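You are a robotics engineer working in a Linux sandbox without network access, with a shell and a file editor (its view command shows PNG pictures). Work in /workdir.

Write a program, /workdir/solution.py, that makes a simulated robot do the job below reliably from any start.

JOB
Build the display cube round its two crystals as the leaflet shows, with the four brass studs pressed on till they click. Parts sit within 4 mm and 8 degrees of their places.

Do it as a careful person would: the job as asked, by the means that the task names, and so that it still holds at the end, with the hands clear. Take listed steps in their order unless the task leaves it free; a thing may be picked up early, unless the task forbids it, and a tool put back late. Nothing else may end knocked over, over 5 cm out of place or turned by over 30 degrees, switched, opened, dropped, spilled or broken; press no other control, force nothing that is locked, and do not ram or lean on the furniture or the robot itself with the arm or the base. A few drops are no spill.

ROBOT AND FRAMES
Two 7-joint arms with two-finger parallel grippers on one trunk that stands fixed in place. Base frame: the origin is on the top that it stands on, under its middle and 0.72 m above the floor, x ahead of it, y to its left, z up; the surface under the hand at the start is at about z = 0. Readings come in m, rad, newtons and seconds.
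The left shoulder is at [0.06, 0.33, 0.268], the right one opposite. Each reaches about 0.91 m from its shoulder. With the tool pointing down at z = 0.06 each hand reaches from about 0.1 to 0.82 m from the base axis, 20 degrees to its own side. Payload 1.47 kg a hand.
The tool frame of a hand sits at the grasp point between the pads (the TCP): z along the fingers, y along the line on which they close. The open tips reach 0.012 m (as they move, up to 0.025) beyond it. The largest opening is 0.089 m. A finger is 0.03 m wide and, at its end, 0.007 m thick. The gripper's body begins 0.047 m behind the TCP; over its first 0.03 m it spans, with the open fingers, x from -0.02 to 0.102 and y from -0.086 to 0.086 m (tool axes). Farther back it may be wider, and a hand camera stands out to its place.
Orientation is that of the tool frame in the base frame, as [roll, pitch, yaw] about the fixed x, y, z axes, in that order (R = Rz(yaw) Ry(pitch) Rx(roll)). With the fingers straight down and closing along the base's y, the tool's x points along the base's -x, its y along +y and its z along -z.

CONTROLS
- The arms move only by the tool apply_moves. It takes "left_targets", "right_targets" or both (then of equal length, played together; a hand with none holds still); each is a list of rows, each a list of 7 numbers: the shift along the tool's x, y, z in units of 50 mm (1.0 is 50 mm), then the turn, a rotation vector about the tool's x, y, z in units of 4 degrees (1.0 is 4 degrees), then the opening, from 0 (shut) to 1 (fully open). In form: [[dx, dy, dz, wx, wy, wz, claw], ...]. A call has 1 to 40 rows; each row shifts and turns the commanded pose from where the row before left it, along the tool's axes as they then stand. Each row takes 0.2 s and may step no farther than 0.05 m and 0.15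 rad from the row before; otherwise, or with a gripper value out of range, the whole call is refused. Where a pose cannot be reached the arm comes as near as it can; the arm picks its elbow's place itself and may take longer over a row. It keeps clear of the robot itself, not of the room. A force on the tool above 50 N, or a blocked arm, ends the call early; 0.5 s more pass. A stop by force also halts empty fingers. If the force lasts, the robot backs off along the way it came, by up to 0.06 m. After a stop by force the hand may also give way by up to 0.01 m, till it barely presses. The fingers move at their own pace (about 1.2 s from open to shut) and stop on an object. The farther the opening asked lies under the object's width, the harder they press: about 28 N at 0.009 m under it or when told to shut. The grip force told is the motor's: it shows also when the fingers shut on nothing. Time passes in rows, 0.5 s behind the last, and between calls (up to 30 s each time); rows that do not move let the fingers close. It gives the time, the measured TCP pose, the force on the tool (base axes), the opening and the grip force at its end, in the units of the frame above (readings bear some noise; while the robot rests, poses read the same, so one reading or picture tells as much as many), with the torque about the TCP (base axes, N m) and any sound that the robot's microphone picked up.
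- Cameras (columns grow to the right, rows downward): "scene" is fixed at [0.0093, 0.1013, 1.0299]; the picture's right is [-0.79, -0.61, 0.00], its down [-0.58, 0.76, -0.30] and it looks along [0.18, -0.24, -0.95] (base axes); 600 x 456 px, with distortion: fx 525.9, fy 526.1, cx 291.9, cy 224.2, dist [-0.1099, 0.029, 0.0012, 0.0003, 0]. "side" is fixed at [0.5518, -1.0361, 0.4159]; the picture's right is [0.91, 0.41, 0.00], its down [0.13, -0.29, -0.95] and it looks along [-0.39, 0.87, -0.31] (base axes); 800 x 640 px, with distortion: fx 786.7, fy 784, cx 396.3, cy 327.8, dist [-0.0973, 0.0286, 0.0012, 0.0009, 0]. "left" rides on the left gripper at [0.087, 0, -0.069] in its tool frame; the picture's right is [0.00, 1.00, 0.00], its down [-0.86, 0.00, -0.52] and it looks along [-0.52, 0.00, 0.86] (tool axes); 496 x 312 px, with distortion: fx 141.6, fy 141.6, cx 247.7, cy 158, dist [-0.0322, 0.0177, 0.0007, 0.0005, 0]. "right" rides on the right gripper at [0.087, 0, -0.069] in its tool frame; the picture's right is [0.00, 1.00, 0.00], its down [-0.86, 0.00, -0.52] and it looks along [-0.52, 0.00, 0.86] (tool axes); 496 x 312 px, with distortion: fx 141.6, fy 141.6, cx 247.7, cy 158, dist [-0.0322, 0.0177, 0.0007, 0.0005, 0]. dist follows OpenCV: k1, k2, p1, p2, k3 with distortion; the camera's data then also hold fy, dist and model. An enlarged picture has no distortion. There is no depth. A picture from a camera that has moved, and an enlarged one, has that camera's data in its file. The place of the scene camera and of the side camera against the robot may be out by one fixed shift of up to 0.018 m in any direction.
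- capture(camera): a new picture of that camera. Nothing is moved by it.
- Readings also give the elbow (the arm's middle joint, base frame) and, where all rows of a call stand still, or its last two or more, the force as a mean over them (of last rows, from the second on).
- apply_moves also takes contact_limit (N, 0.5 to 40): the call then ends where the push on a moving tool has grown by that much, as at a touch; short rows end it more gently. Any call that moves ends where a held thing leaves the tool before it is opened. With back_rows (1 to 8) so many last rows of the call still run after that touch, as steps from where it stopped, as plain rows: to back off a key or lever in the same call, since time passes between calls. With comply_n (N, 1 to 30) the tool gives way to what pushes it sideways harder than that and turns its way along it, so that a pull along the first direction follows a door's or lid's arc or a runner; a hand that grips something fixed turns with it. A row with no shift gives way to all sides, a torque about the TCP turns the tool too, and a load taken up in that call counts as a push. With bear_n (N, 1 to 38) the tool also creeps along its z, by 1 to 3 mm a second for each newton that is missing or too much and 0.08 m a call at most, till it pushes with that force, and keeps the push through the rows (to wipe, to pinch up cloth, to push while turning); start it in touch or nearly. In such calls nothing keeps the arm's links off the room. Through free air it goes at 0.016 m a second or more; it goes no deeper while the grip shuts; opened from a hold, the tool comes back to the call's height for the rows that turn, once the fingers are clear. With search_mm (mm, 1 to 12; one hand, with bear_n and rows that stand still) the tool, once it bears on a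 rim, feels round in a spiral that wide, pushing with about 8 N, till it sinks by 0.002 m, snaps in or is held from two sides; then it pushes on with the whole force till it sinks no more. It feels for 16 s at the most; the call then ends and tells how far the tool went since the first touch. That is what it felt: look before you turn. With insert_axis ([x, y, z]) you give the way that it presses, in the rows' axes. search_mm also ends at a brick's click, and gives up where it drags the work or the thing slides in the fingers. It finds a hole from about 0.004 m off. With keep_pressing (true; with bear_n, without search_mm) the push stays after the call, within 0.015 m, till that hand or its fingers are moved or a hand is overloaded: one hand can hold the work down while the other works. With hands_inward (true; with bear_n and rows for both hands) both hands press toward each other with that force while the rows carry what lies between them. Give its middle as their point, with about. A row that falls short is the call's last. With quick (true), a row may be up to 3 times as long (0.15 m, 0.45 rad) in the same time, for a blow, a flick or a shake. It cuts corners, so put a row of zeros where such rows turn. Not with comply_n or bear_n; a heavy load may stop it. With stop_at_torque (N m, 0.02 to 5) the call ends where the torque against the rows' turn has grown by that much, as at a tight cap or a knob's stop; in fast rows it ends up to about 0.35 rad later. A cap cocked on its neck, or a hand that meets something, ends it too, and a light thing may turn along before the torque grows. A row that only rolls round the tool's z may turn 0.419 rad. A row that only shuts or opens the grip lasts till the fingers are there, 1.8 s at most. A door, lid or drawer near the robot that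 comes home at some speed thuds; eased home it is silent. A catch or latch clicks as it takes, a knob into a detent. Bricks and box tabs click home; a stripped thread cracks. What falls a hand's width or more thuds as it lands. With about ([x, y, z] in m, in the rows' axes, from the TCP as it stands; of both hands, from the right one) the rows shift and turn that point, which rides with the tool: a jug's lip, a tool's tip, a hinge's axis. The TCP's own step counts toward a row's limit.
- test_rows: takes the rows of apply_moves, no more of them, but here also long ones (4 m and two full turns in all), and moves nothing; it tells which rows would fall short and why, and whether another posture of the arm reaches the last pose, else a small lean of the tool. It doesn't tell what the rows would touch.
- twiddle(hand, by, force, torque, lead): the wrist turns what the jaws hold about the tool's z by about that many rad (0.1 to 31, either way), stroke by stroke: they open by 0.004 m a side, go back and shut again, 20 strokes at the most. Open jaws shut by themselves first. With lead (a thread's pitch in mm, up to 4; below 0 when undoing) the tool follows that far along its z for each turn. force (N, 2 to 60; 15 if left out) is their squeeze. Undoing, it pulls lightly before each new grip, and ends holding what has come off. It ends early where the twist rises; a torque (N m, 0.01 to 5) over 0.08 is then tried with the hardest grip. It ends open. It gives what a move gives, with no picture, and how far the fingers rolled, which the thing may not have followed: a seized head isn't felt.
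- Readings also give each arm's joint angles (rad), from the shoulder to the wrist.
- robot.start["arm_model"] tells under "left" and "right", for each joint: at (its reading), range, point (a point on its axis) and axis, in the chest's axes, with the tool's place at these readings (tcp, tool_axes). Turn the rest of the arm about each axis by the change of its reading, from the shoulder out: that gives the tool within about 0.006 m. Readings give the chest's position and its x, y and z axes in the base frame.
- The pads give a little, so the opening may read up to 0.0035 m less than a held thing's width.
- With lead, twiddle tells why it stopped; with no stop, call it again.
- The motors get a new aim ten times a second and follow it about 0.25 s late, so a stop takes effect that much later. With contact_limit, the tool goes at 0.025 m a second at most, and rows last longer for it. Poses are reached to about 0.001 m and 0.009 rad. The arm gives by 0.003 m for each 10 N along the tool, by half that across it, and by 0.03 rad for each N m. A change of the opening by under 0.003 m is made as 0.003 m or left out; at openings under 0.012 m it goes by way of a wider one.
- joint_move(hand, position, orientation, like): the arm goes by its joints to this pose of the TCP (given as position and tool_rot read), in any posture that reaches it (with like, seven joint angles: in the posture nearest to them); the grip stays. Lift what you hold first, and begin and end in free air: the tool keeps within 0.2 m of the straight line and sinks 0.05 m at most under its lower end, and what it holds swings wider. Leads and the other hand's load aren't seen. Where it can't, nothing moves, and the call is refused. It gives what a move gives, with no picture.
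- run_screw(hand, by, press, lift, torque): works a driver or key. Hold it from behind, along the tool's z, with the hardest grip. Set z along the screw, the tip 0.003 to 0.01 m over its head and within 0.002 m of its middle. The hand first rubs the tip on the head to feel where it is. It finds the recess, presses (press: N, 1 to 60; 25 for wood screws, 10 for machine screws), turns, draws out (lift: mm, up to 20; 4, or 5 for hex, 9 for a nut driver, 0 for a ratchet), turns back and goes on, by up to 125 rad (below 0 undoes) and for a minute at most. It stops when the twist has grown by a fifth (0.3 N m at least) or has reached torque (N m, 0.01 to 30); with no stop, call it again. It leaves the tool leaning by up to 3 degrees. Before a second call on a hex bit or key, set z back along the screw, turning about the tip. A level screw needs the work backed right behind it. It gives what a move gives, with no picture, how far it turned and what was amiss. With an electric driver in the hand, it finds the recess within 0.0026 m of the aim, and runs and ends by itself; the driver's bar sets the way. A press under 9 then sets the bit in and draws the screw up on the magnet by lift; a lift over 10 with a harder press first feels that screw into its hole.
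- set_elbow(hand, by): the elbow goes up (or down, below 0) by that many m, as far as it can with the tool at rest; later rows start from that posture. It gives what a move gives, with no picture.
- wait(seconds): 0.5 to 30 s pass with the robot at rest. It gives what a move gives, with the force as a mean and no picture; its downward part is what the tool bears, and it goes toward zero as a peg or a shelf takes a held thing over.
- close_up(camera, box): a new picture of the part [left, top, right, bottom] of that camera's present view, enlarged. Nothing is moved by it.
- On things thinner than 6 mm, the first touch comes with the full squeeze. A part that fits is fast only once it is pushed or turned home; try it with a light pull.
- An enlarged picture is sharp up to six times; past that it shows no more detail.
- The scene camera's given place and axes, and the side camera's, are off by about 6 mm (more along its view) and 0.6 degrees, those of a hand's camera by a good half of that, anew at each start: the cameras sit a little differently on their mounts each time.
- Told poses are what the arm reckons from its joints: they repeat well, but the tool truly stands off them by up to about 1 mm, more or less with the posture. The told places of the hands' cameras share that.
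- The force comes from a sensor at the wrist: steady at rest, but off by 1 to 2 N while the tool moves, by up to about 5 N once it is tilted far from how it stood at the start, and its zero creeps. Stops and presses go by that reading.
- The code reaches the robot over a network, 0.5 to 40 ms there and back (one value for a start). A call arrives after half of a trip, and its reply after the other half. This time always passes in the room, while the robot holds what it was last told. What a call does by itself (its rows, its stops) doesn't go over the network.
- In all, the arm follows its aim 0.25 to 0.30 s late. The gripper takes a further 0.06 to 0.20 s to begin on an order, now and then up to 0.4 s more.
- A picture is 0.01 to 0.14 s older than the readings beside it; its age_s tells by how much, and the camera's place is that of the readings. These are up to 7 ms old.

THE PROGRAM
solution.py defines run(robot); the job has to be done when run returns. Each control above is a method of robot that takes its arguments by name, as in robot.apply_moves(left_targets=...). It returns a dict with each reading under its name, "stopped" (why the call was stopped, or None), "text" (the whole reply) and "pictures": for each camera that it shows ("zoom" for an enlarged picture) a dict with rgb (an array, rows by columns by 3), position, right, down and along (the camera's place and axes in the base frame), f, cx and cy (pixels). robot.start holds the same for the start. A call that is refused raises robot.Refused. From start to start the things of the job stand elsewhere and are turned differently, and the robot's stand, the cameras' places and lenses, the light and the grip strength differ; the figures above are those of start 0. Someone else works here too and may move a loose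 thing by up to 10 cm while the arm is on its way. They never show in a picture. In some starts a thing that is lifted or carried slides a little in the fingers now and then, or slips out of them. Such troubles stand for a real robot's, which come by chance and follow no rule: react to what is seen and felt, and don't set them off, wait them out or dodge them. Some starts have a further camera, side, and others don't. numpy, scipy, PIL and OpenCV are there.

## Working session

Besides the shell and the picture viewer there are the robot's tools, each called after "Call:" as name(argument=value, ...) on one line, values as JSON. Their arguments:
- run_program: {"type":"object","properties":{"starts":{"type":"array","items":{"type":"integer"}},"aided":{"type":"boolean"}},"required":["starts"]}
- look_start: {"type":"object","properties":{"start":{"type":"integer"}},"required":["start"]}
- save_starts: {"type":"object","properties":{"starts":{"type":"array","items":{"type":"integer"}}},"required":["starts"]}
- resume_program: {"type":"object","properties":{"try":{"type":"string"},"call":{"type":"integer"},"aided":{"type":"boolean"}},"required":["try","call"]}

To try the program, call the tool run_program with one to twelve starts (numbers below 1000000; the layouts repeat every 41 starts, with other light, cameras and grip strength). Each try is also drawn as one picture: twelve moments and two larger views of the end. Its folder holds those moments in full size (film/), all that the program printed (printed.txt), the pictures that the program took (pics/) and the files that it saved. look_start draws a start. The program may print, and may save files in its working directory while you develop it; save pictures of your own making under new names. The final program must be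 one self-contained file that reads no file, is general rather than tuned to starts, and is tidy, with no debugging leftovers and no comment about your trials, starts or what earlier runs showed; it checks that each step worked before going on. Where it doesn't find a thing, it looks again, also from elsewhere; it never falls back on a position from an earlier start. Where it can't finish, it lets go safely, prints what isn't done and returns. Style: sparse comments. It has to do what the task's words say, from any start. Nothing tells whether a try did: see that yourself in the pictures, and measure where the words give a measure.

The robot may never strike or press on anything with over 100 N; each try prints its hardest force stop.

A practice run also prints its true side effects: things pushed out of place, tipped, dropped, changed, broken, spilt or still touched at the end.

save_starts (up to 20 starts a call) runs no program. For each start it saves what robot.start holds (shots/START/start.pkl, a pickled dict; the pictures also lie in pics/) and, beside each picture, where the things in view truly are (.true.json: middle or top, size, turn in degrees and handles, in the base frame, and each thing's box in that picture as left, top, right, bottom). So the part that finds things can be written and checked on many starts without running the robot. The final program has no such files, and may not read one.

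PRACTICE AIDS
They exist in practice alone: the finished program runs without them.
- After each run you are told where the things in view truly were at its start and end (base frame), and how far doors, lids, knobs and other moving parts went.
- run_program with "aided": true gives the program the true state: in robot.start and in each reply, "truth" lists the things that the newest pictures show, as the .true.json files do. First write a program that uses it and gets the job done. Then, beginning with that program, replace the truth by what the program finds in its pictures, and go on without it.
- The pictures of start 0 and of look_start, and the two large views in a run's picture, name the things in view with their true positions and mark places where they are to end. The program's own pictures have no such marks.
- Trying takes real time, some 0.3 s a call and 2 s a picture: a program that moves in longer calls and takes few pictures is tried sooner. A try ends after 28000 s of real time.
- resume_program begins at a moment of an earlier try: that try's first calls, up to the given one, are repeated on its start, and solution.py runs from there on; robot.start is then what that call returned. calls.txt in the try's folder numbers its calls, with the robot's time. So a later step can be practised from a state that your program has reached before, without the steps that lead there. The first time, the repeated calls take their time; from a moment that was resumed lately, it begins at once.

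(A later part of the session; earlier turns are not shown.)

```bash
cd /workdir && cat build.sh && wc -l src/*.py && cat src/dbg.py && cat src/i_job.py
```

```text
#!/bin/bash
cd /workdir; cat src/a_kin.py src/dbg.py $(LC_ALL=C ls src/[b-k]*_*.py) "$@" > solution.py; cp solution.py lib.py
   192 src/a_kin.py
   231 src/b_plan.py
   146 src/c_arm.py
   276 src/d_view.py
    35 src/dbg.py
   166 src/e_parts.py
   189 src/f_world.py
   169 src/g_see.py
   101 src/h_move.py
   284 src/hh_find.py
   469 src/i_job.py
    33 src/old_stub.py
    49 src/t1.py
    18 src/t2.py
    44 src/t3.py
    21 src/t4.py
     7 src/t5.py
    16 src/t6.py
    29 src/t7.py
    29 src/t8.py
    34 src/t9.py
    25 src/thead.py
  2563 total

np.set_printoptions(precision=4,suppress=True,linewidth=170)  # DEBUG
def log(*a):  # DEBUG
    with open('log.txt','a') as f: print(*a,file=f)  # DEBUG
TRUTH=[[]]  # DEBUG
class Spy:  # DEBUG
    def __init__(s,robot): s.robot=robot; s.note(robot.start)  # DEBUG
    def note(s,r):  # DEBUG
        th=r.get('truth',[]); th=[t for v in th.values() for t in v] if isinstance(th,dict) else th  # DEBUG
        TRUTH[0]=th+[dict(o,old=1) for o in TRUTH[0] if not any(t['name']==o['name'] and norm(vec(*t['centre'])-o['centre'])<.012 for t in th)][:40]; return r  # DEBUG
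    def __getattr__(s,n): return getattr(s.robot,n)  # DEBUG
    def close_up(s,**k): return s.note(s.robot.close_up(**k))  # DEBUG
    def capture(s,**k): return s.note(s.robot.capture(**k))  # DEBUG
def tell(robot,name):  # DEBUG
    th=[t for c in ('scene','left','right') for t in robot.capture(camera=c).get('truth',[]) if t['name']==TN.get(name,name)]  # DEBUG
    log('  TRUTH',name,sorted({(tuple(t['centre']),t['tilt']) for t in th}))  # DEBUG
TN={'plinth':'cube plinth','mirror':'mirror pane','clip':'chrome clip','stud':'brass stud','rack':'pane holder'}  # DEBUG
def terr(kind,pose):  # DEBUG
    c=put(pose,[0,0,kind.height/2 if kind.name!='plinth' else .02]); T=[t for t in TRUTH[0] if t['name']==TN.get(kind.name,kind.name)]  # DEBUG
    if not T: return ''  # DEBUG
    t=min(T,key=lambda t:norm(t['centre']-c)); return '%s%s t%d'%('OLD' if 'old' in t else 'TRUE',np.round((t['centre']-c)@pose[:3,:3]*1e3,1),t['tilt'])  # DEBUG
def mm(T): return '[%.1f %.1f %.1f | %.1f %.1f %.1f]'%(*(T[:3,3]*1e3),*np.degrees(Rotation.from_matrix(T[:3,:3]).as_euler('xyz')))  # DEBUG
SNAP=[0]  # DEBUG
def snap(name,view,*items):  # DEBUG
    import pickle  # DEBUG
    im=view.rgb[...,::-1].copy()  # DEBUG
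    for shape,pose in items:  # DEBUG
        for p in shape.shown(view,pose)[1]: cv2.circle(im,tuple(int(x) for x in p*16),10,(0,0,255),-1,cv2.LINE_AA,4)  # DEBUG
    SNAP[0]+=1; cv2.putText(im,'%d %s'%(SNAP[0],name),(4,14),0,.5,(0,255,255),1); cv2.imwrite('s%03d_%s.jpg'%(SNAP[0],name.replace(' ','_')),im)  # DEBUG
    d={k:v for k,v in view.__dict__.items() if k not in('cache','arm')}; d['mount']=view.arm.mount.copy() if view.arm else None; d['hand']=view.arm.name if view.arm else None; d['poses']=[p for _,p in items]  # DEBUG
    pickle.dump(d,open('s%03d.pkl'%SNAP[0],'wb'))  # DEBUG
def keep(name,looks):  # DEBUG
    import pickle  # DEBUG
    pickle.dump([({k:v for k,v in l.view.__dict__.items() if k not in('cache','arm')},l.view.arm and l.view.arm.name,l.table) for l in looks],open(name+'.pkl','wb'))  # DEBUG
FORCE_FEEL=True  # DEBUG


# ---------------------------------------------------------------- handling parts

class Load:
    def __init__(self, part, way, pose):
        self.part, self.way, self.pose, self.home = part, way, pose, part.pose
        self.across = 1 if way.grip.yaw == ALONG else 0  # the part's axis along which the fingers close
        self.box = self.view = self.taken = None  # a picture of it in the hand, and its pose then
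        self.slide, self.fits = 0.0, False
        self.turn = np.eye(4)  # how it is to stand in its place

    def tool_at(self, place, height, aside=(0, 0)):
        """The tool's pose with the part so far above its place, and beside it."""
        return moved(place.pose() @ flat(*aside) @ self.turn @ inv(self.pose), height * UP)


class Handler(Finder):
    def sight(self, arm, part):
        """Measures a loose part from where the hand is; tells whether it is there."""
        kind = part.kind
        view = arm.zoom(round_about(part.corners(), .012))
        turns = [0] if kind.round else np.radians(np.arange(-90, 90, 7.5) if kind is CLIP else [-4, -2, 0, 2, 4])
        reach, give = .012, (.003, .003, 1e-5, 1e-4, 1e-4, 1e-4 if kind.round else .06)
        if kind.upright_pane:
            reach, give = (.01, 0), (.003, 1e-4, 1e-5, 1e-4, .02, .06)
        score, pose = sweep(kind.shape, [view], part.pose, reach, .001, turns)
        pose, quality = fit(kind.shape, [view], pose, give)
        snap("sight " + kind.name, view, (kind.shape, pose))  # DEBUG
        log("  sight", kind.name, mm(pose), "off", mm(inv(part.pose) @ pose), round(score, 2), round(quality, 2), terr(kind, pose))  # DEBUG
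        if quality > .45:
            part.pose = pose
        return quality > .45

    def pick(self, parts, plan):
        """Takes up one of the parts as plan says; gives the arm and the rest of the plan."""
        for _ in range(5):
            part, way, *onward = plan(parts)
            parts, kind, arm = [part], part.kind, way.arm
            log("pick", kind.name, round(np.degrees(kind.lean)), arm.name, way.tilt, way.grip.width, round(way.opening - way.grip.width, 3), "relay" if onward[0] is not None else "", onward[1:], max(a.reply["time"] for a in self.arms))  # DEBUG
            self.make_room(arm)
            arm.grip(way.opening)
            self.travel(arm, way.posture)
            planned = part.pose
            if not self.sight(arm, part):
                arm.barred.append(planned @ way.tool)
                raise Lost(part)
            if norm(planned[:3, 3] - part.at) < .004 and norm(turn_between(planned, part.pose)) < .08:
                break
        goal = part.pose @ way.tool
        outside = moved(goal, way.away)
        if arm.glide(outside) and arm.glide(goal, contact_limit=6):
            arm.grip(0)
            if kind.round:
                part.pose = part.pose @ flat(0, 0, way.yaw - ACROSS)
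            arm.load = Load(part, way, inv(arm.T) @ part.pose)
        log("  gap", arm.gap, arm.force, mm(inv(goal) @ arm.T), arm.reply["stopped"])  # DEBUG
        if not (arm.load and arm.holding()):
            arm.load = None
            arm.barred.append(goal)
            arm.grip(way.opening)
            arm.glide(outside)
            raise Lost(part)
        self.centre_load(arm)
        arm.glide(outside, step=.012)
        log("  lifted", arm.gap, arm.force, arm.reply["stopped"])  # DEBUG
        self.confirm_hold(arm)
        return arm, *onward

    def centre_load(self, arm):
        """The fingers square the part up and centre it; the picture tells where along them it lies."""
        load = arm.load
        kind, side = load.part.kind, load.across
        pose = load.pose.copy()
        pose[1, 3] = 0
        axis = pose[:3, side] * np.sign(pose[1, side])
        if load.way.grip.yaw is not None or kind.round:
            pose[:3, :3] = rot(np.cross(axis, [0, 1, 0])) @ pose[:3, :3]
        load.box = arm.camera_at(arm.T).box_round(round_about(load.part.corners(), .008))
        load.view = arm.view(load.box)
        give = vec(.001, 1e-5 if kind.upright_pane else .001, 1e-5, 1e-4, 1e-4, 1e-4)
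        give[side] = .0005
        seen, quality = fit(kind.shape, [load.view], arm.T @ pose, give)
        snap("grip " + kind.name, load.view, (kind.shape, seen))  # DEBUG
        log("  grip", mm(inv(arm.T @ pose) @ seen), round(quality, 2), terr(kind, seen))  # DEBUG
        load.pose = inv(arm.T) @ seen if quality > .45 else pose
        load.taken = arm.T @ load.pose

    def check_load(self, arm):
        """Notes how far the part has slid in the fingers; of a pane it only tells whether it is as it was."""
        self.confirm_hold(arm)
        load = arm.load
        view = arm.view(load.box)
        slide, alike = slide_between(load.part.kind.shape, load.taken, load.view, view)
        if alike > .3 and not load.part.kind.upright_pane:
            load.pose = inv(arm.T) @ moved(arm.T @ load.pose, (load.slide - slide) * UP)
            load.slide = slide
        snap("load " + load.part.kind.name, view, (load.part.kind.shape, arm.T @ load.pose))  # DEBUG
        log("  load", round(slide * 1e3, 1), round(alike, 2), arm.gap, terr(load.part.kind, arm.T @ load.pose))  # DEBUG
        return alike > .45 and abs(slide) < .0012

    def check_foot(self, arm):
        """Measures the foot of a pane that hangs from the fingers."""
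        kind, pose = arm.load.part.kind, arm.T @ arm.load.pose
        shape, ends = foot_shape(kind), put(pose, np.outer([-.5, .5], [0, kind.body[0][1], 0]))
        view = arm.zoom(ends[[np.argmin(norm(ends - put(arm.T, arm.eye[:3, 3])))]])
        _, seen = sweep(shape, [view], pose, (.001, .009), .0005)
        seen, quality = fit(shape, [view], seen, (.0005, .002, 1e-5, 1e-5, 1e-5, 1e-5), (.001, .0007))
        snap("foot " + kind.name, view, (shape, seen))  # DEBUG
        log("  foot", mm(inv(pose) @ seen), round(quality, 2), terr(kind, seen))  # DEBUG
        if quality > .5:
            arm.load.pose = inv(arm.T) @ seen

    def bring(self, arm, target, any_turn=False, tilt=None):
        """Carries the load to above its place; gives the way in and out there."""
        load = arm.load
        grip, part = load.way.grip, load.part
        self.make_room(arm)
        yaws, tilt = self.yaws(None if any_turn else grip.yaw), load.way.tilt if tilt is None else tilt
        way = self.way(arm, part, target, grip, yaws, tilt) or self.way(arm, part, target, grip, yaws, tilt, TIGHT)
        if not way:
            raise Stuck(f"the {part.kind.name} can't be brought to its place")
        self.travel(arm, way.posture)
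        load.turn = flat(0, 0, way.yaw - (ACROSS if part.kind.round else load.way.yaw))
        return way

    def let_go(self, arm, way):
        load = arm.load
        arm.press(arm.T, 1)
        self.confirm_hold(arm)
        load.part.pose = arm.T @ load.pose
        arm.grip(way.opening)
        arm.load = None
        arm.glide(moved(arm.aim, way.away), step=.012)

    def set_down(self, arm, spot):
        part = arm.load.part
        way = self.bring(arm, spot, any_turn=not part.kind.upright_pane)
        self.check_load(arm)
        goal = spot @ arm.load.turn @ inv(arm.load.pose)
        arm.glide(moved(goal, (.026 if part.kind.upright_pane else .008) * UP), contact_limit=6)
        arm.glide(moved(goal, -.005 * UP), step=.001, contact_limit=3)
        log("  set down", mm(inv(spot @ arm.load.turn) @ arm.T @ arm.load.pose), arm.force, arm.reply["stopped"])  # DEBUG
        self.let_go(arm, way)
        part.pose = flat(*part.at[:2], yaw_of(part.pose), spot[2, 3])

    def stand_up(self, part):
        """Turns a fallen part toward upright, about the line on which the fingers close, and sets it down."""
        arm, spot, tilt = self.pick([part], lambda _: self.turn_plan(part))
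        way = self.bring(arm, spot, True, tilt)
        self.confirm_hold(arm)
        goal = spot @ way.tool
        goal = moved(goal, -put(goal @ arm.load.pose, part.kind.shape.corners)[:, 2].min() * UP)
        arm.glide(moved(goal, .012 * UP), contact_limit=6)
        arm.glide(moved(goal, -.005 * UP), step=.001, contact_limit=3)
        log("  stood", mm(inv(goal) @ arm.T), arm.force, arm.reply["stopped"])  # DEBUG
        snap("stood", arm.view(arm.load.box), (part.kind.shape, arm.T @ arm.load.pose))  # DEBUG
        self.let_go(arm, way)
        part.pose = flat(*part.at[:2])
        raise Lost(part)

    def put_aside(self, arm):
        """Sets the load down again: a pane in its slot, anything else on an open spot or where it came from."""
        load = arm.load
        for spot in ([] if load.part.kind.upright_pane else self.free_spots(load.part)) + [load.home]:
            try:
                return self.set_down(arm, spot)
            except (Stuck, NoWay):
                continue
        raise Trouble(f"there is nowhere to put the {load.part.kind.name}")


# ---------------------------------------------------------------- the job

class Place:
    """Where one part belongs: on the part of another place, or midway between several."""

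    def __init__(self, kind, bases, offset):
        self.kind, self.bases, self.offset = kind, bases, offset
        self.part, self.clicked = None, False

    def holds(self, part):
        off = inv(self.pose()) @ part.pose
        square = self.kind.round or abs(wrap(yaw_of(off), np.pi)) < .12
        return part.kind is self.kind and norm(off[:2, 3]) < .004 and abs(off[2, 3]) < .004 and lean_of(off) < .04 and square

    def pose(self):
        poses = [base.part.pose @ self.offset for base in self.bases]
        at = np.array([T[:3, 3] for T in poses])
        if len(poses) == 1:
            return flat(*at[0, :2], yaw_of(poses[0]), at[0, 2])
        along = at[2:].mean(0) - at[:2].mean(0)
        return flat(*at.mean(0)[:2], np.arctan2(along[1], along[0]), at[:, 2].mean())


class Job(Handler):
    def __init__(self, robot):
        super().__init__(robot)
        self.ground = ground = Place(PLINTH, [], None)
        self.unseated = None
        sides = [Place(SIDE, [ground], flat(x, 0, 0, FLOOR)) for x in (-SIDE_X, SIDE_X)]
        clips = [Place(CLIP, [side], flat(0, y, 0, PANE_HEIGHT)) for side in sides for y in (-TAB_Y, TAB_Y)]
        self.places = [Place(TALL, [ground], flat(-RING_X, RING_Y, 0, FLOOR)),
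                       Place(SQUAT, [ground], flat(RING_X, RING_Y, 0, FLOOR)),
                       Place(MIRROR, [ground], flat(0, BACK_Y, np.pi / 2, FLOOR)), *sides, *clips,
                       Place(TOP, clips, flat(0, 0, 0, CLIP_BODY)),
                       *[Place(STUD, [clip], flat(0, 0, 0, CLIP_BODY + GLASS)) for clip in clips]]

    def measure(self, arm, part, view, reach):
        """Measures the plinth, or a part that is already on it; tells whether it was seen."""
        kind, screens, windows = part.kind, self.screens(part), (.0015, .001, .0007)
        give = {PLINTH: vec(.001, .001, 1e-5, 1e-5, 1e-5, .005), SIDE: vec(.0005, .001, 1e-5, 1e-5, .015, .005),
                CLIP: vec(.002, .002, 1e-5, 1e-5, 1e-5, .02), TOP: vec(.002, .002, .001, .005, .005, .01)
                }.get(kind, vec(.001, .001, .001, .01, .01, 1e-5 if kind.round else .01))
        if kind.upright_pane and abs(put(inv(part.pose), view.T[:3, 3])[0]) < .03:
            give[1], reach = 1e-5, (reach, 0)
        pose, quality = fit(kind.shape, [view], part.pose, give, windows, screens)
        _, start = sweep(kind.shape, [view], part.pose, reach, .001, screens=screens)
        other, merit = fit(kind.shape, [view], start, give, windows, screens)
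        if merit > quality + .12:
            pose, quality = other, merit
        snap("measure " + kind.name, view, (kind.shape, pose))  # DEBUG
        log("  measure", kind.name, mm(inv(self.the(PLINTH).pose) @ pose), round(quality, 2), terr(kind, pose))  # DEBUG
        if quality > .4:
            self.shift(part, pose)
        return quality > .4

    def measure_bases(self, arm, place):
        view = arm.zoom(round_about(np.vstack([base.part.corners() for base in place.bases]), .005))
        for base in place.bases:
            self.measure(arm, base.part, view, .003)

    def height_left(self, arm, place):
        self.confirm_hold(arm)
        log("  at", mm(inv(place.pose() @ arm.load.turn) @ arm.T @ arm.load.pose), arm.force, arm.gap)  # DEBUG
        return (arm.T @ arm.load.pose)[2, 3] - place.pose()[2, 3]

    def feel_foot(self, arm, place):
        """Touches both ends of the channel with a pane's foot, which tells how the pane hangs in the fingers."""
        load, depth, aside, touches = arm.load, place.kind.depth, .012, []
        arm.glide(moved(arm.aim, max(depth + .045 - self.height_left(arm, place), 0) * UP))
        height = depth + .045
        for along in (-aside, aside):
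            arm.glide(load.tool_at(place, height, (0, along)), contact_limit=6)
            arm.glide(load.tool_at(place, depth - .008, (0, along)), step=.0015, contact_limit=3)
            touches.append(self.height_left(arm, place))
            height = touches[0] + .013
            arm.glide(load.tool_at(place, touches[-1] + .013, (0, along)))
        turn = (touches[0] - touches[1]) / (place.kind.body[0][1] - 2 * aside + .004)
        grip = frame(load.way.grip.hold * UP)
        swing = frame(R=rot([turn * (abs(turn) > .012) * np.sign(load.turn[0, 0]), 0, 0]))
        load.pose = load.pose @ grip @ swing @ inv(grip) @ frame((depth - np.mean(touches)) * UP)
        load.view, load.taken = arm.view(load.box), arm.T @ load.pose
        log("  felt", np.round(touches, 4), round(np.degrees(turn), 1), terr(place.kind, load.taken))  # DEBUG

    def lower_pane(self, arm, place):
        """Lowers a pane into its channel, moving away from an end that it comes down on."""
        load, depth, along = arm.load, place.kind.depth, 0.0
        for n, across in enumerate(.001 * vec(0, 0, 0, 0, 0, 1, -1, 0, 1, -1)):
            if not self.check_load(arm) or n in (4, 7) or FORCE_FEEL and n == 0:
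                self.feel_foot(arm, place)
                along = 0.0
                along = .0025 * (-1) ** int(arm.reply["time"]) * FORCE_FEEL * (n == 0)  # DEBUG
            arm.glide(load.tool_at(place, depth + .018, (across, along)), contact_limit=6)
            self.check_foot(arm)
            self.measure_bases(arm, place)
            arm.settle(load.tool_at(place, depth + .016, (across, along)))
            hanging = arm.twist_about(place.pose()[:3, 3] + depth * UP)
            arm.glide(load.tool_at(place, -.003, (across, along)), step=.001, contact_limit=3)
            arm.bear_down(load.tool_at(place, 0, (across, along)), 2.5)
            if self.height_left(arm, place) < depth - .009:
                return True
            twist = arm.twist_about(place.pose()[:3, 3] + depth * UP) - hanging
            along -= .0012 * np.sign(twist @ place.pose()[:3, 0])
            log("  MISSED", twist @ place.pose()[:3, :3], along)  # DEBUG
            arm.glide(moved(arm.aim, .03 * UP), step=.005)
        return False

    def lower_part(self, arm, place):
        """Lowers a part into its ring or onto its tab or pins, trying round about if it doesn't go down."""
        load, kind = arm.load, place.kind
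        play = .0035 if kind is STUD else .002

        def short():
            if self.height_left(arm, place) > play:
                self.check_load(arm)
            return self.height_left(arm, place)

        for aside in .0013 * vec([0, 0], [0, 0], [0, 1], [0, -1], [1, 0], [-1, 0], [0, 2], [0, -2], [2, 0], [-2, 0]):
            self.check_load(arm)
            arm.glide(load.tool_at(place, kind.depth + .018, aside), contact_limit=6)
            self.check_load(arm)
            self.measure_bases(arm, place)
            arm.settle(load.tool_at(place, kind.depth + .016, aside))
            arm.glide(load.tool_at(place, -.003, aside), step=.001, contact_limit=3)
            if short() < kind.depth - .002 or kind in SMALL:
                for force in (4, 7):
                    arm.bear_down(load.tool_at(place, 0, aside), force)
                if short() > play + .001 and kind in SMALL:
                    arm.feel_in(10)
                if short() < play:
                    return True
            log("  MISSED")  # DEBUG
            arm.glide(moved(arm.aim, .015 * UP), step=.005)
        return False

    def fit_in(self, arm, place):
        part, plinth = arm.load.part, self.the(PLINTH)
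        kind = part.kind
        way = self.bring(arm, place.pose())
        if not self.measure(arm, plinth, arm.zoom(plinth.corners()), .006):
            arm.shunned.append(way.posture)
            raise Lost(plinth)
        arm.heard = ""
        if not (self.lower_pane if kind.upright_pane else self.lower_part)(arm, place):
            arm.glide(arm.load.tool_at(place, kind.lift), step=.012)
            raise Stuck(f"the {kind.name} doesn't go in")
        self.let_go(arm, way)
        part.pose = moved(part.pose, (place.pose()[2, 3] - part.at[2]) * UP)
        place.clicked = "snap" in arm.heard
        if not self.measure(arm, part, arm.zoom(round_about(part.corners(), .01)), .003) and not kind.upright_pane:
            raise Lost(part)
        self.finish(arm, part, place)

    def finish(self, arm, part, place):
        if part.kind.upright_pane:
            self.inspect(arm, part, place)
        if part.kind is STUD and not place.clicked:
            self.click_home(arm, part)
        part.placed, place.part = True, part

    def inspect(self, arm, pane, place):
        """Looks at a pane from the side, to see that it stands square in its channel and where along it."""
        plinth = self.the(PLINTH)
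        sides = [down(yaw_of(pane.pose) + a + b, tilt) for b in (0, .4, -.4) for tilt in (0, .3, -.3) for a in (0, np.pi)]
        goals = [frame(pane.at + .06 * UP - R @ vec(-.025, 0, .135), R) for R in sides]
        found = self.space(arm, .012).postures(goals, arm.q)
        if not found:
            return
        arm.grip(MAX_GAP)
        self.travel(arm, min(found, key=lambda f: f[2] + .05 * f[0])[1])
        self.measure(arm, plinth, arm.zoom(plinth.corners()), .003)
        view, shape, screens = arm.zoom(round_about(pane.corners(), .015)), pane.kind.shape, self.screens()
        seat = place.pose() @ flat(0, 0, np.pi * (abs(wrap(yaw_of(pane.pose) - yaw_of(place.pose()))) > 1))
        pose, quality = fit(shape, [view], seat, (.0003, .002, 1e-5, 1e-5, .015, .005), screens=screens)
        _, start = sweep(shape, [view], moved(seat, .011 * UP), .012, .002, np.radians(range(-14, 15, 2)), screens, (1, 2))
        other, merit = fit(shape, [view], start, (.0003, .002, .002, .03, .01, .005), (.003, .002, .001, .0007), screens)
        snap("inspect", view, (shape, pose))  # DEBUG
        log("  inspect", mm(inv(seat) @ pose), round(quality, 2), terr(pane.kind, pose), mm(inv(seat) @ other), round(merit, 2))  # DEBUG
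        if merit > max(quality + .15, .45) and (lean_of(other) > .05 or other[2, 3] > seat[2, 3] + .005):
            pane.pose = other
            raise Stuck(f"the {pane.kind.name} isn't down in its channel")
        if quality > .4:
            pane.pose = pose

    def click_home(self, arm, stud):
        """Presses the stud on with the shut fingertips."""
        R, above, arm.heard = arm.aim[:3, :3], arm.aim, ""
        lowest = vec(-.0135 * np.sign(R[2, 0]) * (abs(R[2, 0]) > .1), 0, tip_of(0))
        for _ in range(2):
            pose = frame(stud.at + STUD.height * UP - R @ lowest, R)
            arm.grip(0)
            arm.glide(moved(pose, .012 * UP))
            arm.glide(moved(pose, -.004 * UP), step=.002, contact_limit=4)
            log("  touch", mm(inv(pose) @ arm.T), arm.force)  # DEBUG
            for force in (7, 13, 19, 25, 31, 36):
                arm.press(pose, force)
                log("  press", force, mm(inv(pose) @ arm.T), arm.force)  # DEBUG
                if "snap" in arm.heard:
                    break
            arm.press(pose, 1)
            arm.glide(above)
            arm.grip(.04)
            self.measure(arm, stud, arm.zoom(round_about(stud.corners(), .01)), .003)
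            if "snap" in arm.heard:
                return
        raise Stuck("the stud doesn't click")

    def fetch(self, place):
        """Takes up a part for this place, or does what has to come before that."""
        target = place.pose()
        loose = sorted((p for p in self.every(place.kind) if not p.placed), key=lambda p: norm(p.at - target[:3, 3]))
        fallen = [p for p in loose if p.kind.lean]
        if place.holds(loose[0]) and loose[0] is not self.unseated:
            _, way, _ = self.plan(loose[:1], target)
            self.make_room(way.arm)
            self.travel(way.arm, way.posture)
            self.finish(way.arm, loose[0], place)
        elif fallen:
            self.stand_up(fallen[0])
        else:
            arm, spot = self.pick(loose, lambda parts: self.plan(parts, target))
            arm.load.fits = spot is None
            if spot is not None:
                self.set_down(arm, spot)

    def clear_site(self):
        """Moves a small part that the walls would put out of reach to an open spot; tells whether there was one."""
        for part in self.every(CLIP) + self.every(STUD):
            self.parts.append(Part(CUBE, self.the(PLINTH).pose))
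            shut_in, spots = not self.in_reach(part, TIGHT), self.free_spots(part)
            self.parts.pop()
            if shut_in and self.in_reach(part, TIGHT):
                self.set_down(*self.pick([part], lambda _: self.shift_plan(part, spots)))
                return True
        return False

    def hints(self, part, place):
        """Where a part that has just been lost is likely to be."""
        near = part.kind is place.kind and norm((part.at - place.pose()[:3, 3])[:2]) < .03
        return [place.pose()] if near else [part.pose] if part.kind.base in SMALL else []

    def step(self, place):
        arm = next((a for a in self.arms if a.load), None)
        if self.lost and (arm is None or self.lost[0].kind is PLINTH):
            self.find_again(self.hints(self.lost[0], place))
        elif arm and (self.lost or not arm.load.fits):
            self.put_aside(arm)
        elif arm:
            self.fit_in(arm, place)
        elif not (place.kind is MIRROR and self.clear_site()):
            self.fetch(place)

    def build(self):
        self.prepare()
        self.ground.part = self.the(PLINTH)
        for place in self.places:
            for _ in range(24):
                try:
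                    self.step(place)
                except Lost as trouble:
                    log("LOST", trouble)  # DEBUG
                    tell(self.robot, trouble.part.kind.name)  # DEBUG
                    self.lost += [trouble.part] * (trouble.part not in self.lost)
                except Stuck as trouble:
                    log("TROUBLE", trouble)  # DEBUG
                    self.unseated = min(self.every(place.kind), key=lambda p: norm(p.at - place.pose()[:3, 3]))
                    for arm in self.arms:
                        if arm.load:
                            arm.load.fits = False
                except NoWay as trouble:
                    log("TROUBLE", trouble)  # DEBUG
                if place.part:
                    break
            else:
                raise Trouble(f"the {place.kind.name} doesn't get to its place")

    def stand_back(self):
        """Sets down what a hand still holds and takes both hands away."""
        for arm in sorted(self.arms, key=lambda a: a.load is None):
            try:
                if arm.load:
                    self.put_aside(arm)
                self.rise(arm)
                self.make_room(arm.other)
            except Trouble as trouble:
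                print(trouble)


def run(robot):
    robot = Spy(robot)  # DEBUG
    job = Job(robot)
    try:
        job.build()
    except (Trouble, robot.Refused) as trouble:
        print("stopped:", trouble)
    job.stand_back()
    left = [place.kind.name for place in job.places if place.part is None]
    print("not done: " + ", ".join(left) if left else "the cube is built")
```

```bash
cd /workdir && cat src/c_arm.py src/e_parts.py
```

```text
JOINT_STIFFNESS = 950.0
TOOL_GIVE = vec(.00015, .00015, .0003)


class Arm:
    def __init__(self, robot, name):
        self.robot, self.name = robot, name
        self.kin = Kinematics(name, robot.start)
        self.other = self.stand = self.guard = self.load = None
        self.mount, self.bias = np.zeros(6), np.zeros(3)
        self.shunned, self.barred, self.heard = [], [], ""  # postures and grips that have failed
        self.read(robot.start)
        self.aim = self.T
        self.claw = self.gap / MAX_GAP
        self.lens = robot.start["pictures"][name]
        self.eye = inv(self.T) @ View(self.lens).T

    def read(self, reply):
        def get(key):
            return np.array(reply[f"{self.name}_{key}"], float)

        self.T = frame(get("position") - self.bias, Rotation.from_euler("xyz", get("tool_rot")).as_matrix())
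        self.q, self.force, self.gap = get("joint angles"), get("force"), float(get("finger_gap"))
        self.torque, self.reply = get("ft_torque"), reply
        return self.listen(reply)

    def listen(self, reply):
        self.heard += "".join(line for line in reply["text"].lower().splitlines() if line.startswith("heard"))
        [log("   ", line) for line in reply["text"].splitlines() if line.startswith("heard")]  # DEBUG
        return reply

    def twist_about(self, point):
        return self.torque + np.cross(self.T[:3, 3] - point, self.force)

    def stands(self, posture):
        return norm(np.diff(self.kin.balls([self.q, posture])[0][:, LINK > 2], axis=0)).max() < .05

    def body(self, q=None):
        """The arm and its gripper as balls: x, y, z, radius."""
        centres, T = self.kin.balls(self.q if q is None else q)
        grip = hand_balls(self.gap)
        return np.vstack([np.c_[centres[0], LINK_BALLS[:, 4]],
                          np.c_[put(T[0], grip[:, :3]), grip[:, 3]][grip[:, 3] > .008]])

    def rows(self, rows, **options):
        return self.read(self.robot.apply_moves(**{self.name + "_targets": rows}, **options))

    def steer(self, goal, step, rest=0, **options):
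        start = self.aim
        n = int(max(norm(goal[:3, 3] - start[:3, 3]) / step, norm(turn_between(start, goal)) / .1)) + 1
        n = min(n, 40 - rest)
        poses = [between(start, goal, k / n) for k in range(n + 1)] + [goal] * rest
        rows = [[*((inv(a) @ b)[:3, 3] / .05), *(turn_between(a, b) / np.radians(4)), self.claw]
                for a, b in zip(poses, poses[1:])]
        self.aim = self.unloaded(self.T, self.force) if self.rows(rows, **options)["stopped"] else goal

    def glide(self, goal, step=.02, **options):
        """A straight move; tells whether it ran to its end."""
        self.steer(goal, step, **options)
        return self.arrived(goal)

    def settle(self, goal):
        """A short move in free air that makes good what it misses its goal by."""
        if self.glide(goal, step=.006) and norm((self.T - goal)[:2, 3]) < .0009:
            return
        self.aim = self.T
        self.glide(goal, step=.006)

    def arrived(self, goal):
        there = norm(self.T[:3, 3] - goal[:3, 3]) < .002 + .0004 * norm(self.force)
        there = there and norm(turn_between(self.T, goal)) < .03 and not self.reply["stopped"]
        self.aim = goal if there else self.T
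        return there

    def swing(self, path, space):
        """Follows joint-space waypoints in pieces short enough to be nearly straight; tells whether it arrived."""
        for a, b in zip(path, path[1:]):
            for n in range(1, 12):
                q = np.linspace(a, b, 2 * n + 1)
                p = self.kin.fk(q)[:, :3, 3]
                if norm(p[1::2] - (p[:-1:2] + p[2::2]) / 2).max() < .025 and np.abs(b - a)[:6].max() / n < 1:
                    break
            for like in q[2::2]:
                goal = self.kin.fk(like)
                try:
                    self.read(self.robot.joint_move(
                        hand=self.name, position=goal[:3, 3].tolist(), like=like.tolist(),
                        orientation=Rotation.from_matrix(goal[:3, :3]).as_euler("xyz").tolist()))
                except self.robot.Refused as refusal:
                    log("REFUSED", refusal, self.q, like)  # DEBUG
                    if space.slide(self.q, goal) is None:
                        return False
                    self.glide(moved(goal, -self.bias))
                if not self.arrived(moved(goal, -self.bias)) or not self.stands(like):
                    log("SWING OFF", self.reply["stopped"], like, self.q)  # DEBUG
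                    return False
        return True

    def grip(self, gap):
        self.claw = float(np.clip(gap / MAX_GAP, 0, 1))
        if self.rows([[0] * 6 + [self.claw]] * 2)["stopped"]:
            self.aim = self.T

    def unloaded(self, T, force):
        """The aim at which the springy arm stands at T while it bears this force."""
        poses = self.kin.fk(self.q + np.vstack([np.zeros(7), 1e-4 * np.eye(7)]))
        J = np.hstack([poses[1:, :3, 3] - poses[0, :3, 3], rotvec(poses[1:, :3, :3] @ poses[0, :3, :3].T)]) / 1e-4
        give = J.T @ J[:, :3] @ force / JOINT_STIFFNESS
        give[:3] += T[:3, :3] @ (TOOL_GIVE * (force @ T[:3, :3]))
        return frame(T[:3, 3] - give[:3], rot(-give[3:]) @ T[:3, :3])

    def press(self, pose, force):
        """Bears straight down with about this force, over pose and at the height that the hand has reached."""
        self.steer(self.unloaded(moved(pose, (self.T[2, 3] - pose[2, 3]) * UP), force * UP), .002, 2)

    def bear_down(self, pose, force):
        """Presses till the hand sinks no farther."""
        for _ in range(9):
            height = self.T[2, 3]
            self.press(pose, force)
            if height - self.T[2, 3] < .0005:
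                break

    def feel_in(self, force):
        self.rows([[0] * 6 + [self.claw]] * 8, bear_n=force, insert_axis=(-self.T[2, :3]).tolist(), search_mm=3)
        self.aim = self.unloaded(self.T, self.force)

    def holding(self):
        return -.004 < self.gap - self.load.way.grip.width < .003 and self.gap > .0015

    def view(self, box=None):
        if box is None:
            return View(self.listen(self.robot.capture(camera=self.name))["pictures"][self.name], self)
        return View(self.listen(self.robot.close_up(camera=self.name, box=box))["pictures"]["zoom"], self)

    def camera_at(self, T):
        """What the camera would see with the tool at T, without a picture."""
        view = View(self.lens, self)
        view.told, view.tool = T @ self.eye, T
        return view

    def zoom(self, points):
        """An enlarged picture that holds all the points."""
        return self.view(self.camera_at(self.T).box_round(points))


# ---------------------------------------------------------------- the kit

FLOOR, RIM = .018, .04  # heights of the plinth's top and of its channels
RING_X, RING_Y = .031, -.008
SIDE_X, BACK_Y, TAB_Y = .0782, .0555, .032
GLASS, PANE_HEIGHT, MIRROR_HEIGHT = .005, .1, .112
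CLIP_BODY, CLIP_TOP = .016, .03
RACK_FLOOR = .01
SLOTS = [flat(0, .1, np.pi / 2, RACK_FLOOR), flat(-.04, -.05, 0, RACK_FLOOR), flat(.04, -.05, 0, RACK_FLOOR)]
LEAFLET = frame((0, -.0955, 0), rot([1.08, 0, 0]))  # its face: x across, y up the page


def plinth_shape():
    slab = brick(.199, .135, 0, FLOOR)
    channels = [brick(.012, .0976, FLOOR, RIM, x=x) for x in (-SIDE_X, SIDE_X)]
    channels.append(brick(.1366, .012, FLOOR, RIM, y=BACK_Y))
    edges = slab.edges("any", lowest=1)[:4] + [e for c in channels for e in loop(c.rings[1], "bright")]
    for x in (-RING_X, RING_X):
        edges += loop(circle(.0172, .0251, x, RING_Y), "bright") + loop(circle(.0135, .0251, x, RING_Y), "bright", -1)
    return Shape(channels + [slab], edges, .0031)


def crystal_shape(cue, *profile):
    body = turned(*profile)
    return Shape([body, turned((.0125, 0), (.0125, .009))], body.edges(cue, lowest=1), .002)


def stud_shape():
    body = turned((.00615, 0), (.008, .0021), (.008, .011), (.0055, .0157))
    return Shape([body], body.edges("warm") + loop(body.rings[-1], "any"), .0012)


def clip_shape():
    body = brick(.0132, .02, 0, CLIP_BODY)
    pin = turned((.0025, CLIP_BODY), (.0025, .026), (.0008, CLIP_TOP))
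    return Shape([body, pin], body.edges("any", lowest=1) + loop(body.rings[1], "any") + pin.edges("any", lowest=3)
                 + loop(circle(.0008, CLIP_TOP, n=8), "any"), .001)


def pane_shape(length, height, tabs_at=()):
    tabs = [Solid(oblong(GLASS, .012, height, y=y), oblong(GLASS, .012, .1076, y=y), oblong(.003, .01, .1088, y=y))
            for y in tabs_at]
    pane = brick(GLASS, length, .024, height)
    edges = [e for tab in tabs for e in tab.edges("teal", lowest=1)] + loop(pane.rings[1], "teal")
    return Shape(tabs, edges + pane.edges("teal", lowest=2), .002, [pane]) if tabs else Shape([pane], edges, .0025)


def foot_shape(kind):
    pane = brick(GLASS, kind.body[0][1], 0, MIRROR_HEIGHT if kind is MIRROR else PANE_HEIGHT)
    return Shape([pane], pane.edges("teal"), .004, least=12)


def top_shape():
    pane, knob = brick(.188, .104, 0, GLASS), turned((.008, GLASS), (.01, .01), (.01, .025), (.008, .027))
    edges = pane.edges("teal") + loop(knob.rings[-1], "any")
    edges += [e for x in (-.078, .078) for y in (-TAB_Y, TAB_Y) for e in loop(circle(.0061, GLASS, x, y), "bright", -1)]
    return Shape([knob], edges, .004, [pane])


def rack_shape():
    board = brick(.19, .26, 0, RACK_FLOOR)
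    rims = [put(T, oblong(GLASS, *size)) for T, size in zip(SLOTS, ((.13, MIRROR_HEIGHT), *[(.09, PANE_HEIGHT)] * 2))]
    return Shape([board], board.edges("warm") + [e for rim in rims for e in loop(rim, "teal")], .006)


def leaflet_shape():
    page, normal = put(LEAFLET, oblong(.421, .299, 0, y=.1495)), LEAFLET[:3, 2]
    edges = [(a, b, normal, normal, np.cross(b - a, normal), False, "any") for a, b in zip(page, np.roll(page, -1, 0))]
    return Shape([], edges, .012, [Solid(oblong(.42, .193, 0), oblong(.42, .01, .265, y=.05))])


class Kind:
    """body: boxes as size x, size y, from z, to z, rounding; depth: how far the part sinks into its place."""

    def __init__(self, name, shape, body, count=1, depth=0.0, grips=(), spare_grips=()):
        self.name, self.shape, self.body, self.count = name, shape, body, count
        self.depth, self.grips, self.spare_grips = depth, grips, spare_grips
        self.height = max(b[3] for b in body)
        self.radius = max(np.hypot(b[0] / 2 - b[4], b[1] / 2 - b[4]) + b[4] for b in body)
        self.round = body[0][4] > 0
        self.upright_pane = self.height > .1 > self.radius
        self.lift = max(self.height + (.035 if self.upright_pane else .015), .06)
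        self.tilts = (0, .25, -.25, .5) if self.upright_pane else (0, .2, -.2)
        self.base, self.forms, self.lean = self, [self], 0.0

    def may_lie(self, cue, middle, rests, marks=()):
        """Adds the ways in which it rests after a fall (lean and roll, in degrees), as kinds with the foot toward x."""
        body, *others = self.shape.solids
        edges = [*body.edges(cue, not self.round), *(e for solid in others for e in solid.edges("any")), *marks]
        for lean, roll in np.radians(rests):
            R = rot([0, -lean, 0]) @ rz(roll)
            T = frame((middle * np.sin(lean), 0, -(self.shape.corners @ R[2]).min()), R)
            shape = Shape([solid.tipped(T) for solid in self.shape.solids], tipped(T, edges), .0012)
            (x, y, z), inverted = np.abs(shape.corners).max(0), lean > 3
            grip = Grip(None if inverted else ALONG, 2 * y, .0015, put(T, middle * UP)[2], middle < .01)
            form = Kind(self.name, shape, [(2 * x, 2 * y, 0, z, y * inverted)], grips=[grip])
            form.base, form.lean, form.lift = self, lean, self.lift
            self.forms.append(form)

    def balls(self):
        grids = [np.meshgrid(*[np.linspace(a, b, int((b - a) / .02) + 2)
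                               for a, b in ((-x / 2 + r / 2, x / 2 - r / 2), (-y / 2 + r / 2, y / 2 - r / 2),
                                            (z0 + .004, z1))], [.0085]) for x, y, z0, z1, r in self.body]
        return np.vstack([np.stack(g, -1).reshape(-1, 4) for g in grids])


# The hand's yaw on the part (None for any), the part's width there, heights of the finger tips and the grip's middle,
# and whether that is always at the fingers' far corner.
Grip = namedtuple("Grip", "yaw width tips hold corner", defaults=[False])
ACROSS, ALONG = np.pi / 2, 0.0

PLINTH = Kind("plinth", plinth_shape(), [(.2, .136, 0, .025, 0)])
CUBE = Kind("cube", PLINTH.shape, [(.188, .124, 0, .16, 0)])
RACK = Kind("rack", rack_shape(), [(.19, .26, 0, .028, 0)])
SHEET = Kind("leaflet", leaflet_shape(), [(.42, .193, 0, .265, 0)])
TALL = Kind("tall crystal", crystal_shape("purple", (.01285, .009), (.0144, .0306), (.0122, .0514), (.001, .0697)),
            [(.029, .029, 0, .07, .0145)], 1, .007, [Grip(None, .0285, .016, .033)])
SQUAT = Kind("squat crystal", crystal_shape("warm", (.012, .0093), (.0188, .0212), (.0187, .0315), (.009, .0426)),
             [(.038, .038, 0, .043, .019)], 1, .007, [Grip(None, .0375, .013, .028)])
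MIRROR = Kind("mirror", pane_shape(.13, MIRROR_HEIGHT), [(GLASS, .13, 0, MIRROR_HEIGHT, 0)], 1, .022,
              [Grip(ACROSS, GLASS, .076, .096)])
SIDE = Kind("side pane", pane_shape(.09, PANE_HEIGHT, (-TAB_Y, TAB_Y)), [(GLASS, .09, 0, .109, 0)], 2, .022,
            [Grip(ACROSS, GLASS, .066, .086)])
CLIP = Kind("clip", clip_shape(), [(.0132, .02, 0, CLIP_BODY, 0), (.005, .005, 0, CLIP_TOP, .0025)], 4, .009,
            [Grip(ACROSS, .0132, .003, .01), Grip(ALONG, .02, .003, .01)], [Grip(None, .005, .018, .024)])
TOP = Kind("top pane", top_shape(), [(.188, .104, 0, GLASS, 0), (.02, .02, 0, .027, .01)], 1, .014,
           [Grip(ACROSS, .022, .008, .018)], [Grip(None, .022, .008, .018)])
STUD = Kind("stud", stud_shape(), [(.016, .016, 0, .016, .008)], 4, .009, [Grip(None, .016, .0025, .009)])
TALL.may_lie("purple", .033, [(86, 0), (96, 0)])
SQUAT.may_lie("warm", .026, [(73, 0), (90, 0), (131, 0), (180, 0)])
CLIP.may_lie("any", .008, [(90, 0), (90, 90)])
STUD.may_lie("warm", .0065, [(49, 0), (90, 0), (118, 0), (180, 0)],
             loop(circle(.0055, .0157), "any") + tipped(nudge(np.pi * np.eye(6)[3]), loop(circle(.0033, 0), "bright", -1)))


class Part:
    def __init__(self, kind, pose):
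        self.kind, self.pose = kind, pose
        self.placed = False

    @property
    def at(self):
        return self.pose[:3, 3]

    def corners(self):
        return put(self.pose, self.kind.shape.corners)

    def blocks(self):
        T = self.pose
        if self.kind is SHEET:
            return [block(T @ LEAFLET, (0, .14, -.076), (.43, .33, .16))]
        blocks = [block(T, (0, 0, (z0 + z1) / 2), (x, y, z1 - z0), r) for x, y, z0, z1, r in self.kind.body]
        if self.kind is PLINTH:
            blocks += [block(T, (x, 0, RIM / 2), (.012, .097, RIM)) for x in (-SIDE_X, SIDE_X)]
            blocks += [block(T, (0, BACK_Y, RIM / 2), (.136, .012, RIM))]
        return blocks


def grasp(grip, yaw, tilt):
    """The tool's pose in the part's frame; a tilted hand takes a low part nearer to the fingers' lower corner."""
    R = down(yaw, tilt)
    aside = .009 * (1 if grip.corner else np.clip(tilt / .5, -1, 1) * (grip.hold - grip.tips < .014))
    back = (grip.hold - grip.tips - (.015 - abs(aside)) * np.sin(abs(tilt))) / np.cos(tilt)
    return frame(grip.hold * UP - R @ vec(-aside, 0, tip_of(grip.width) - back), R)
```

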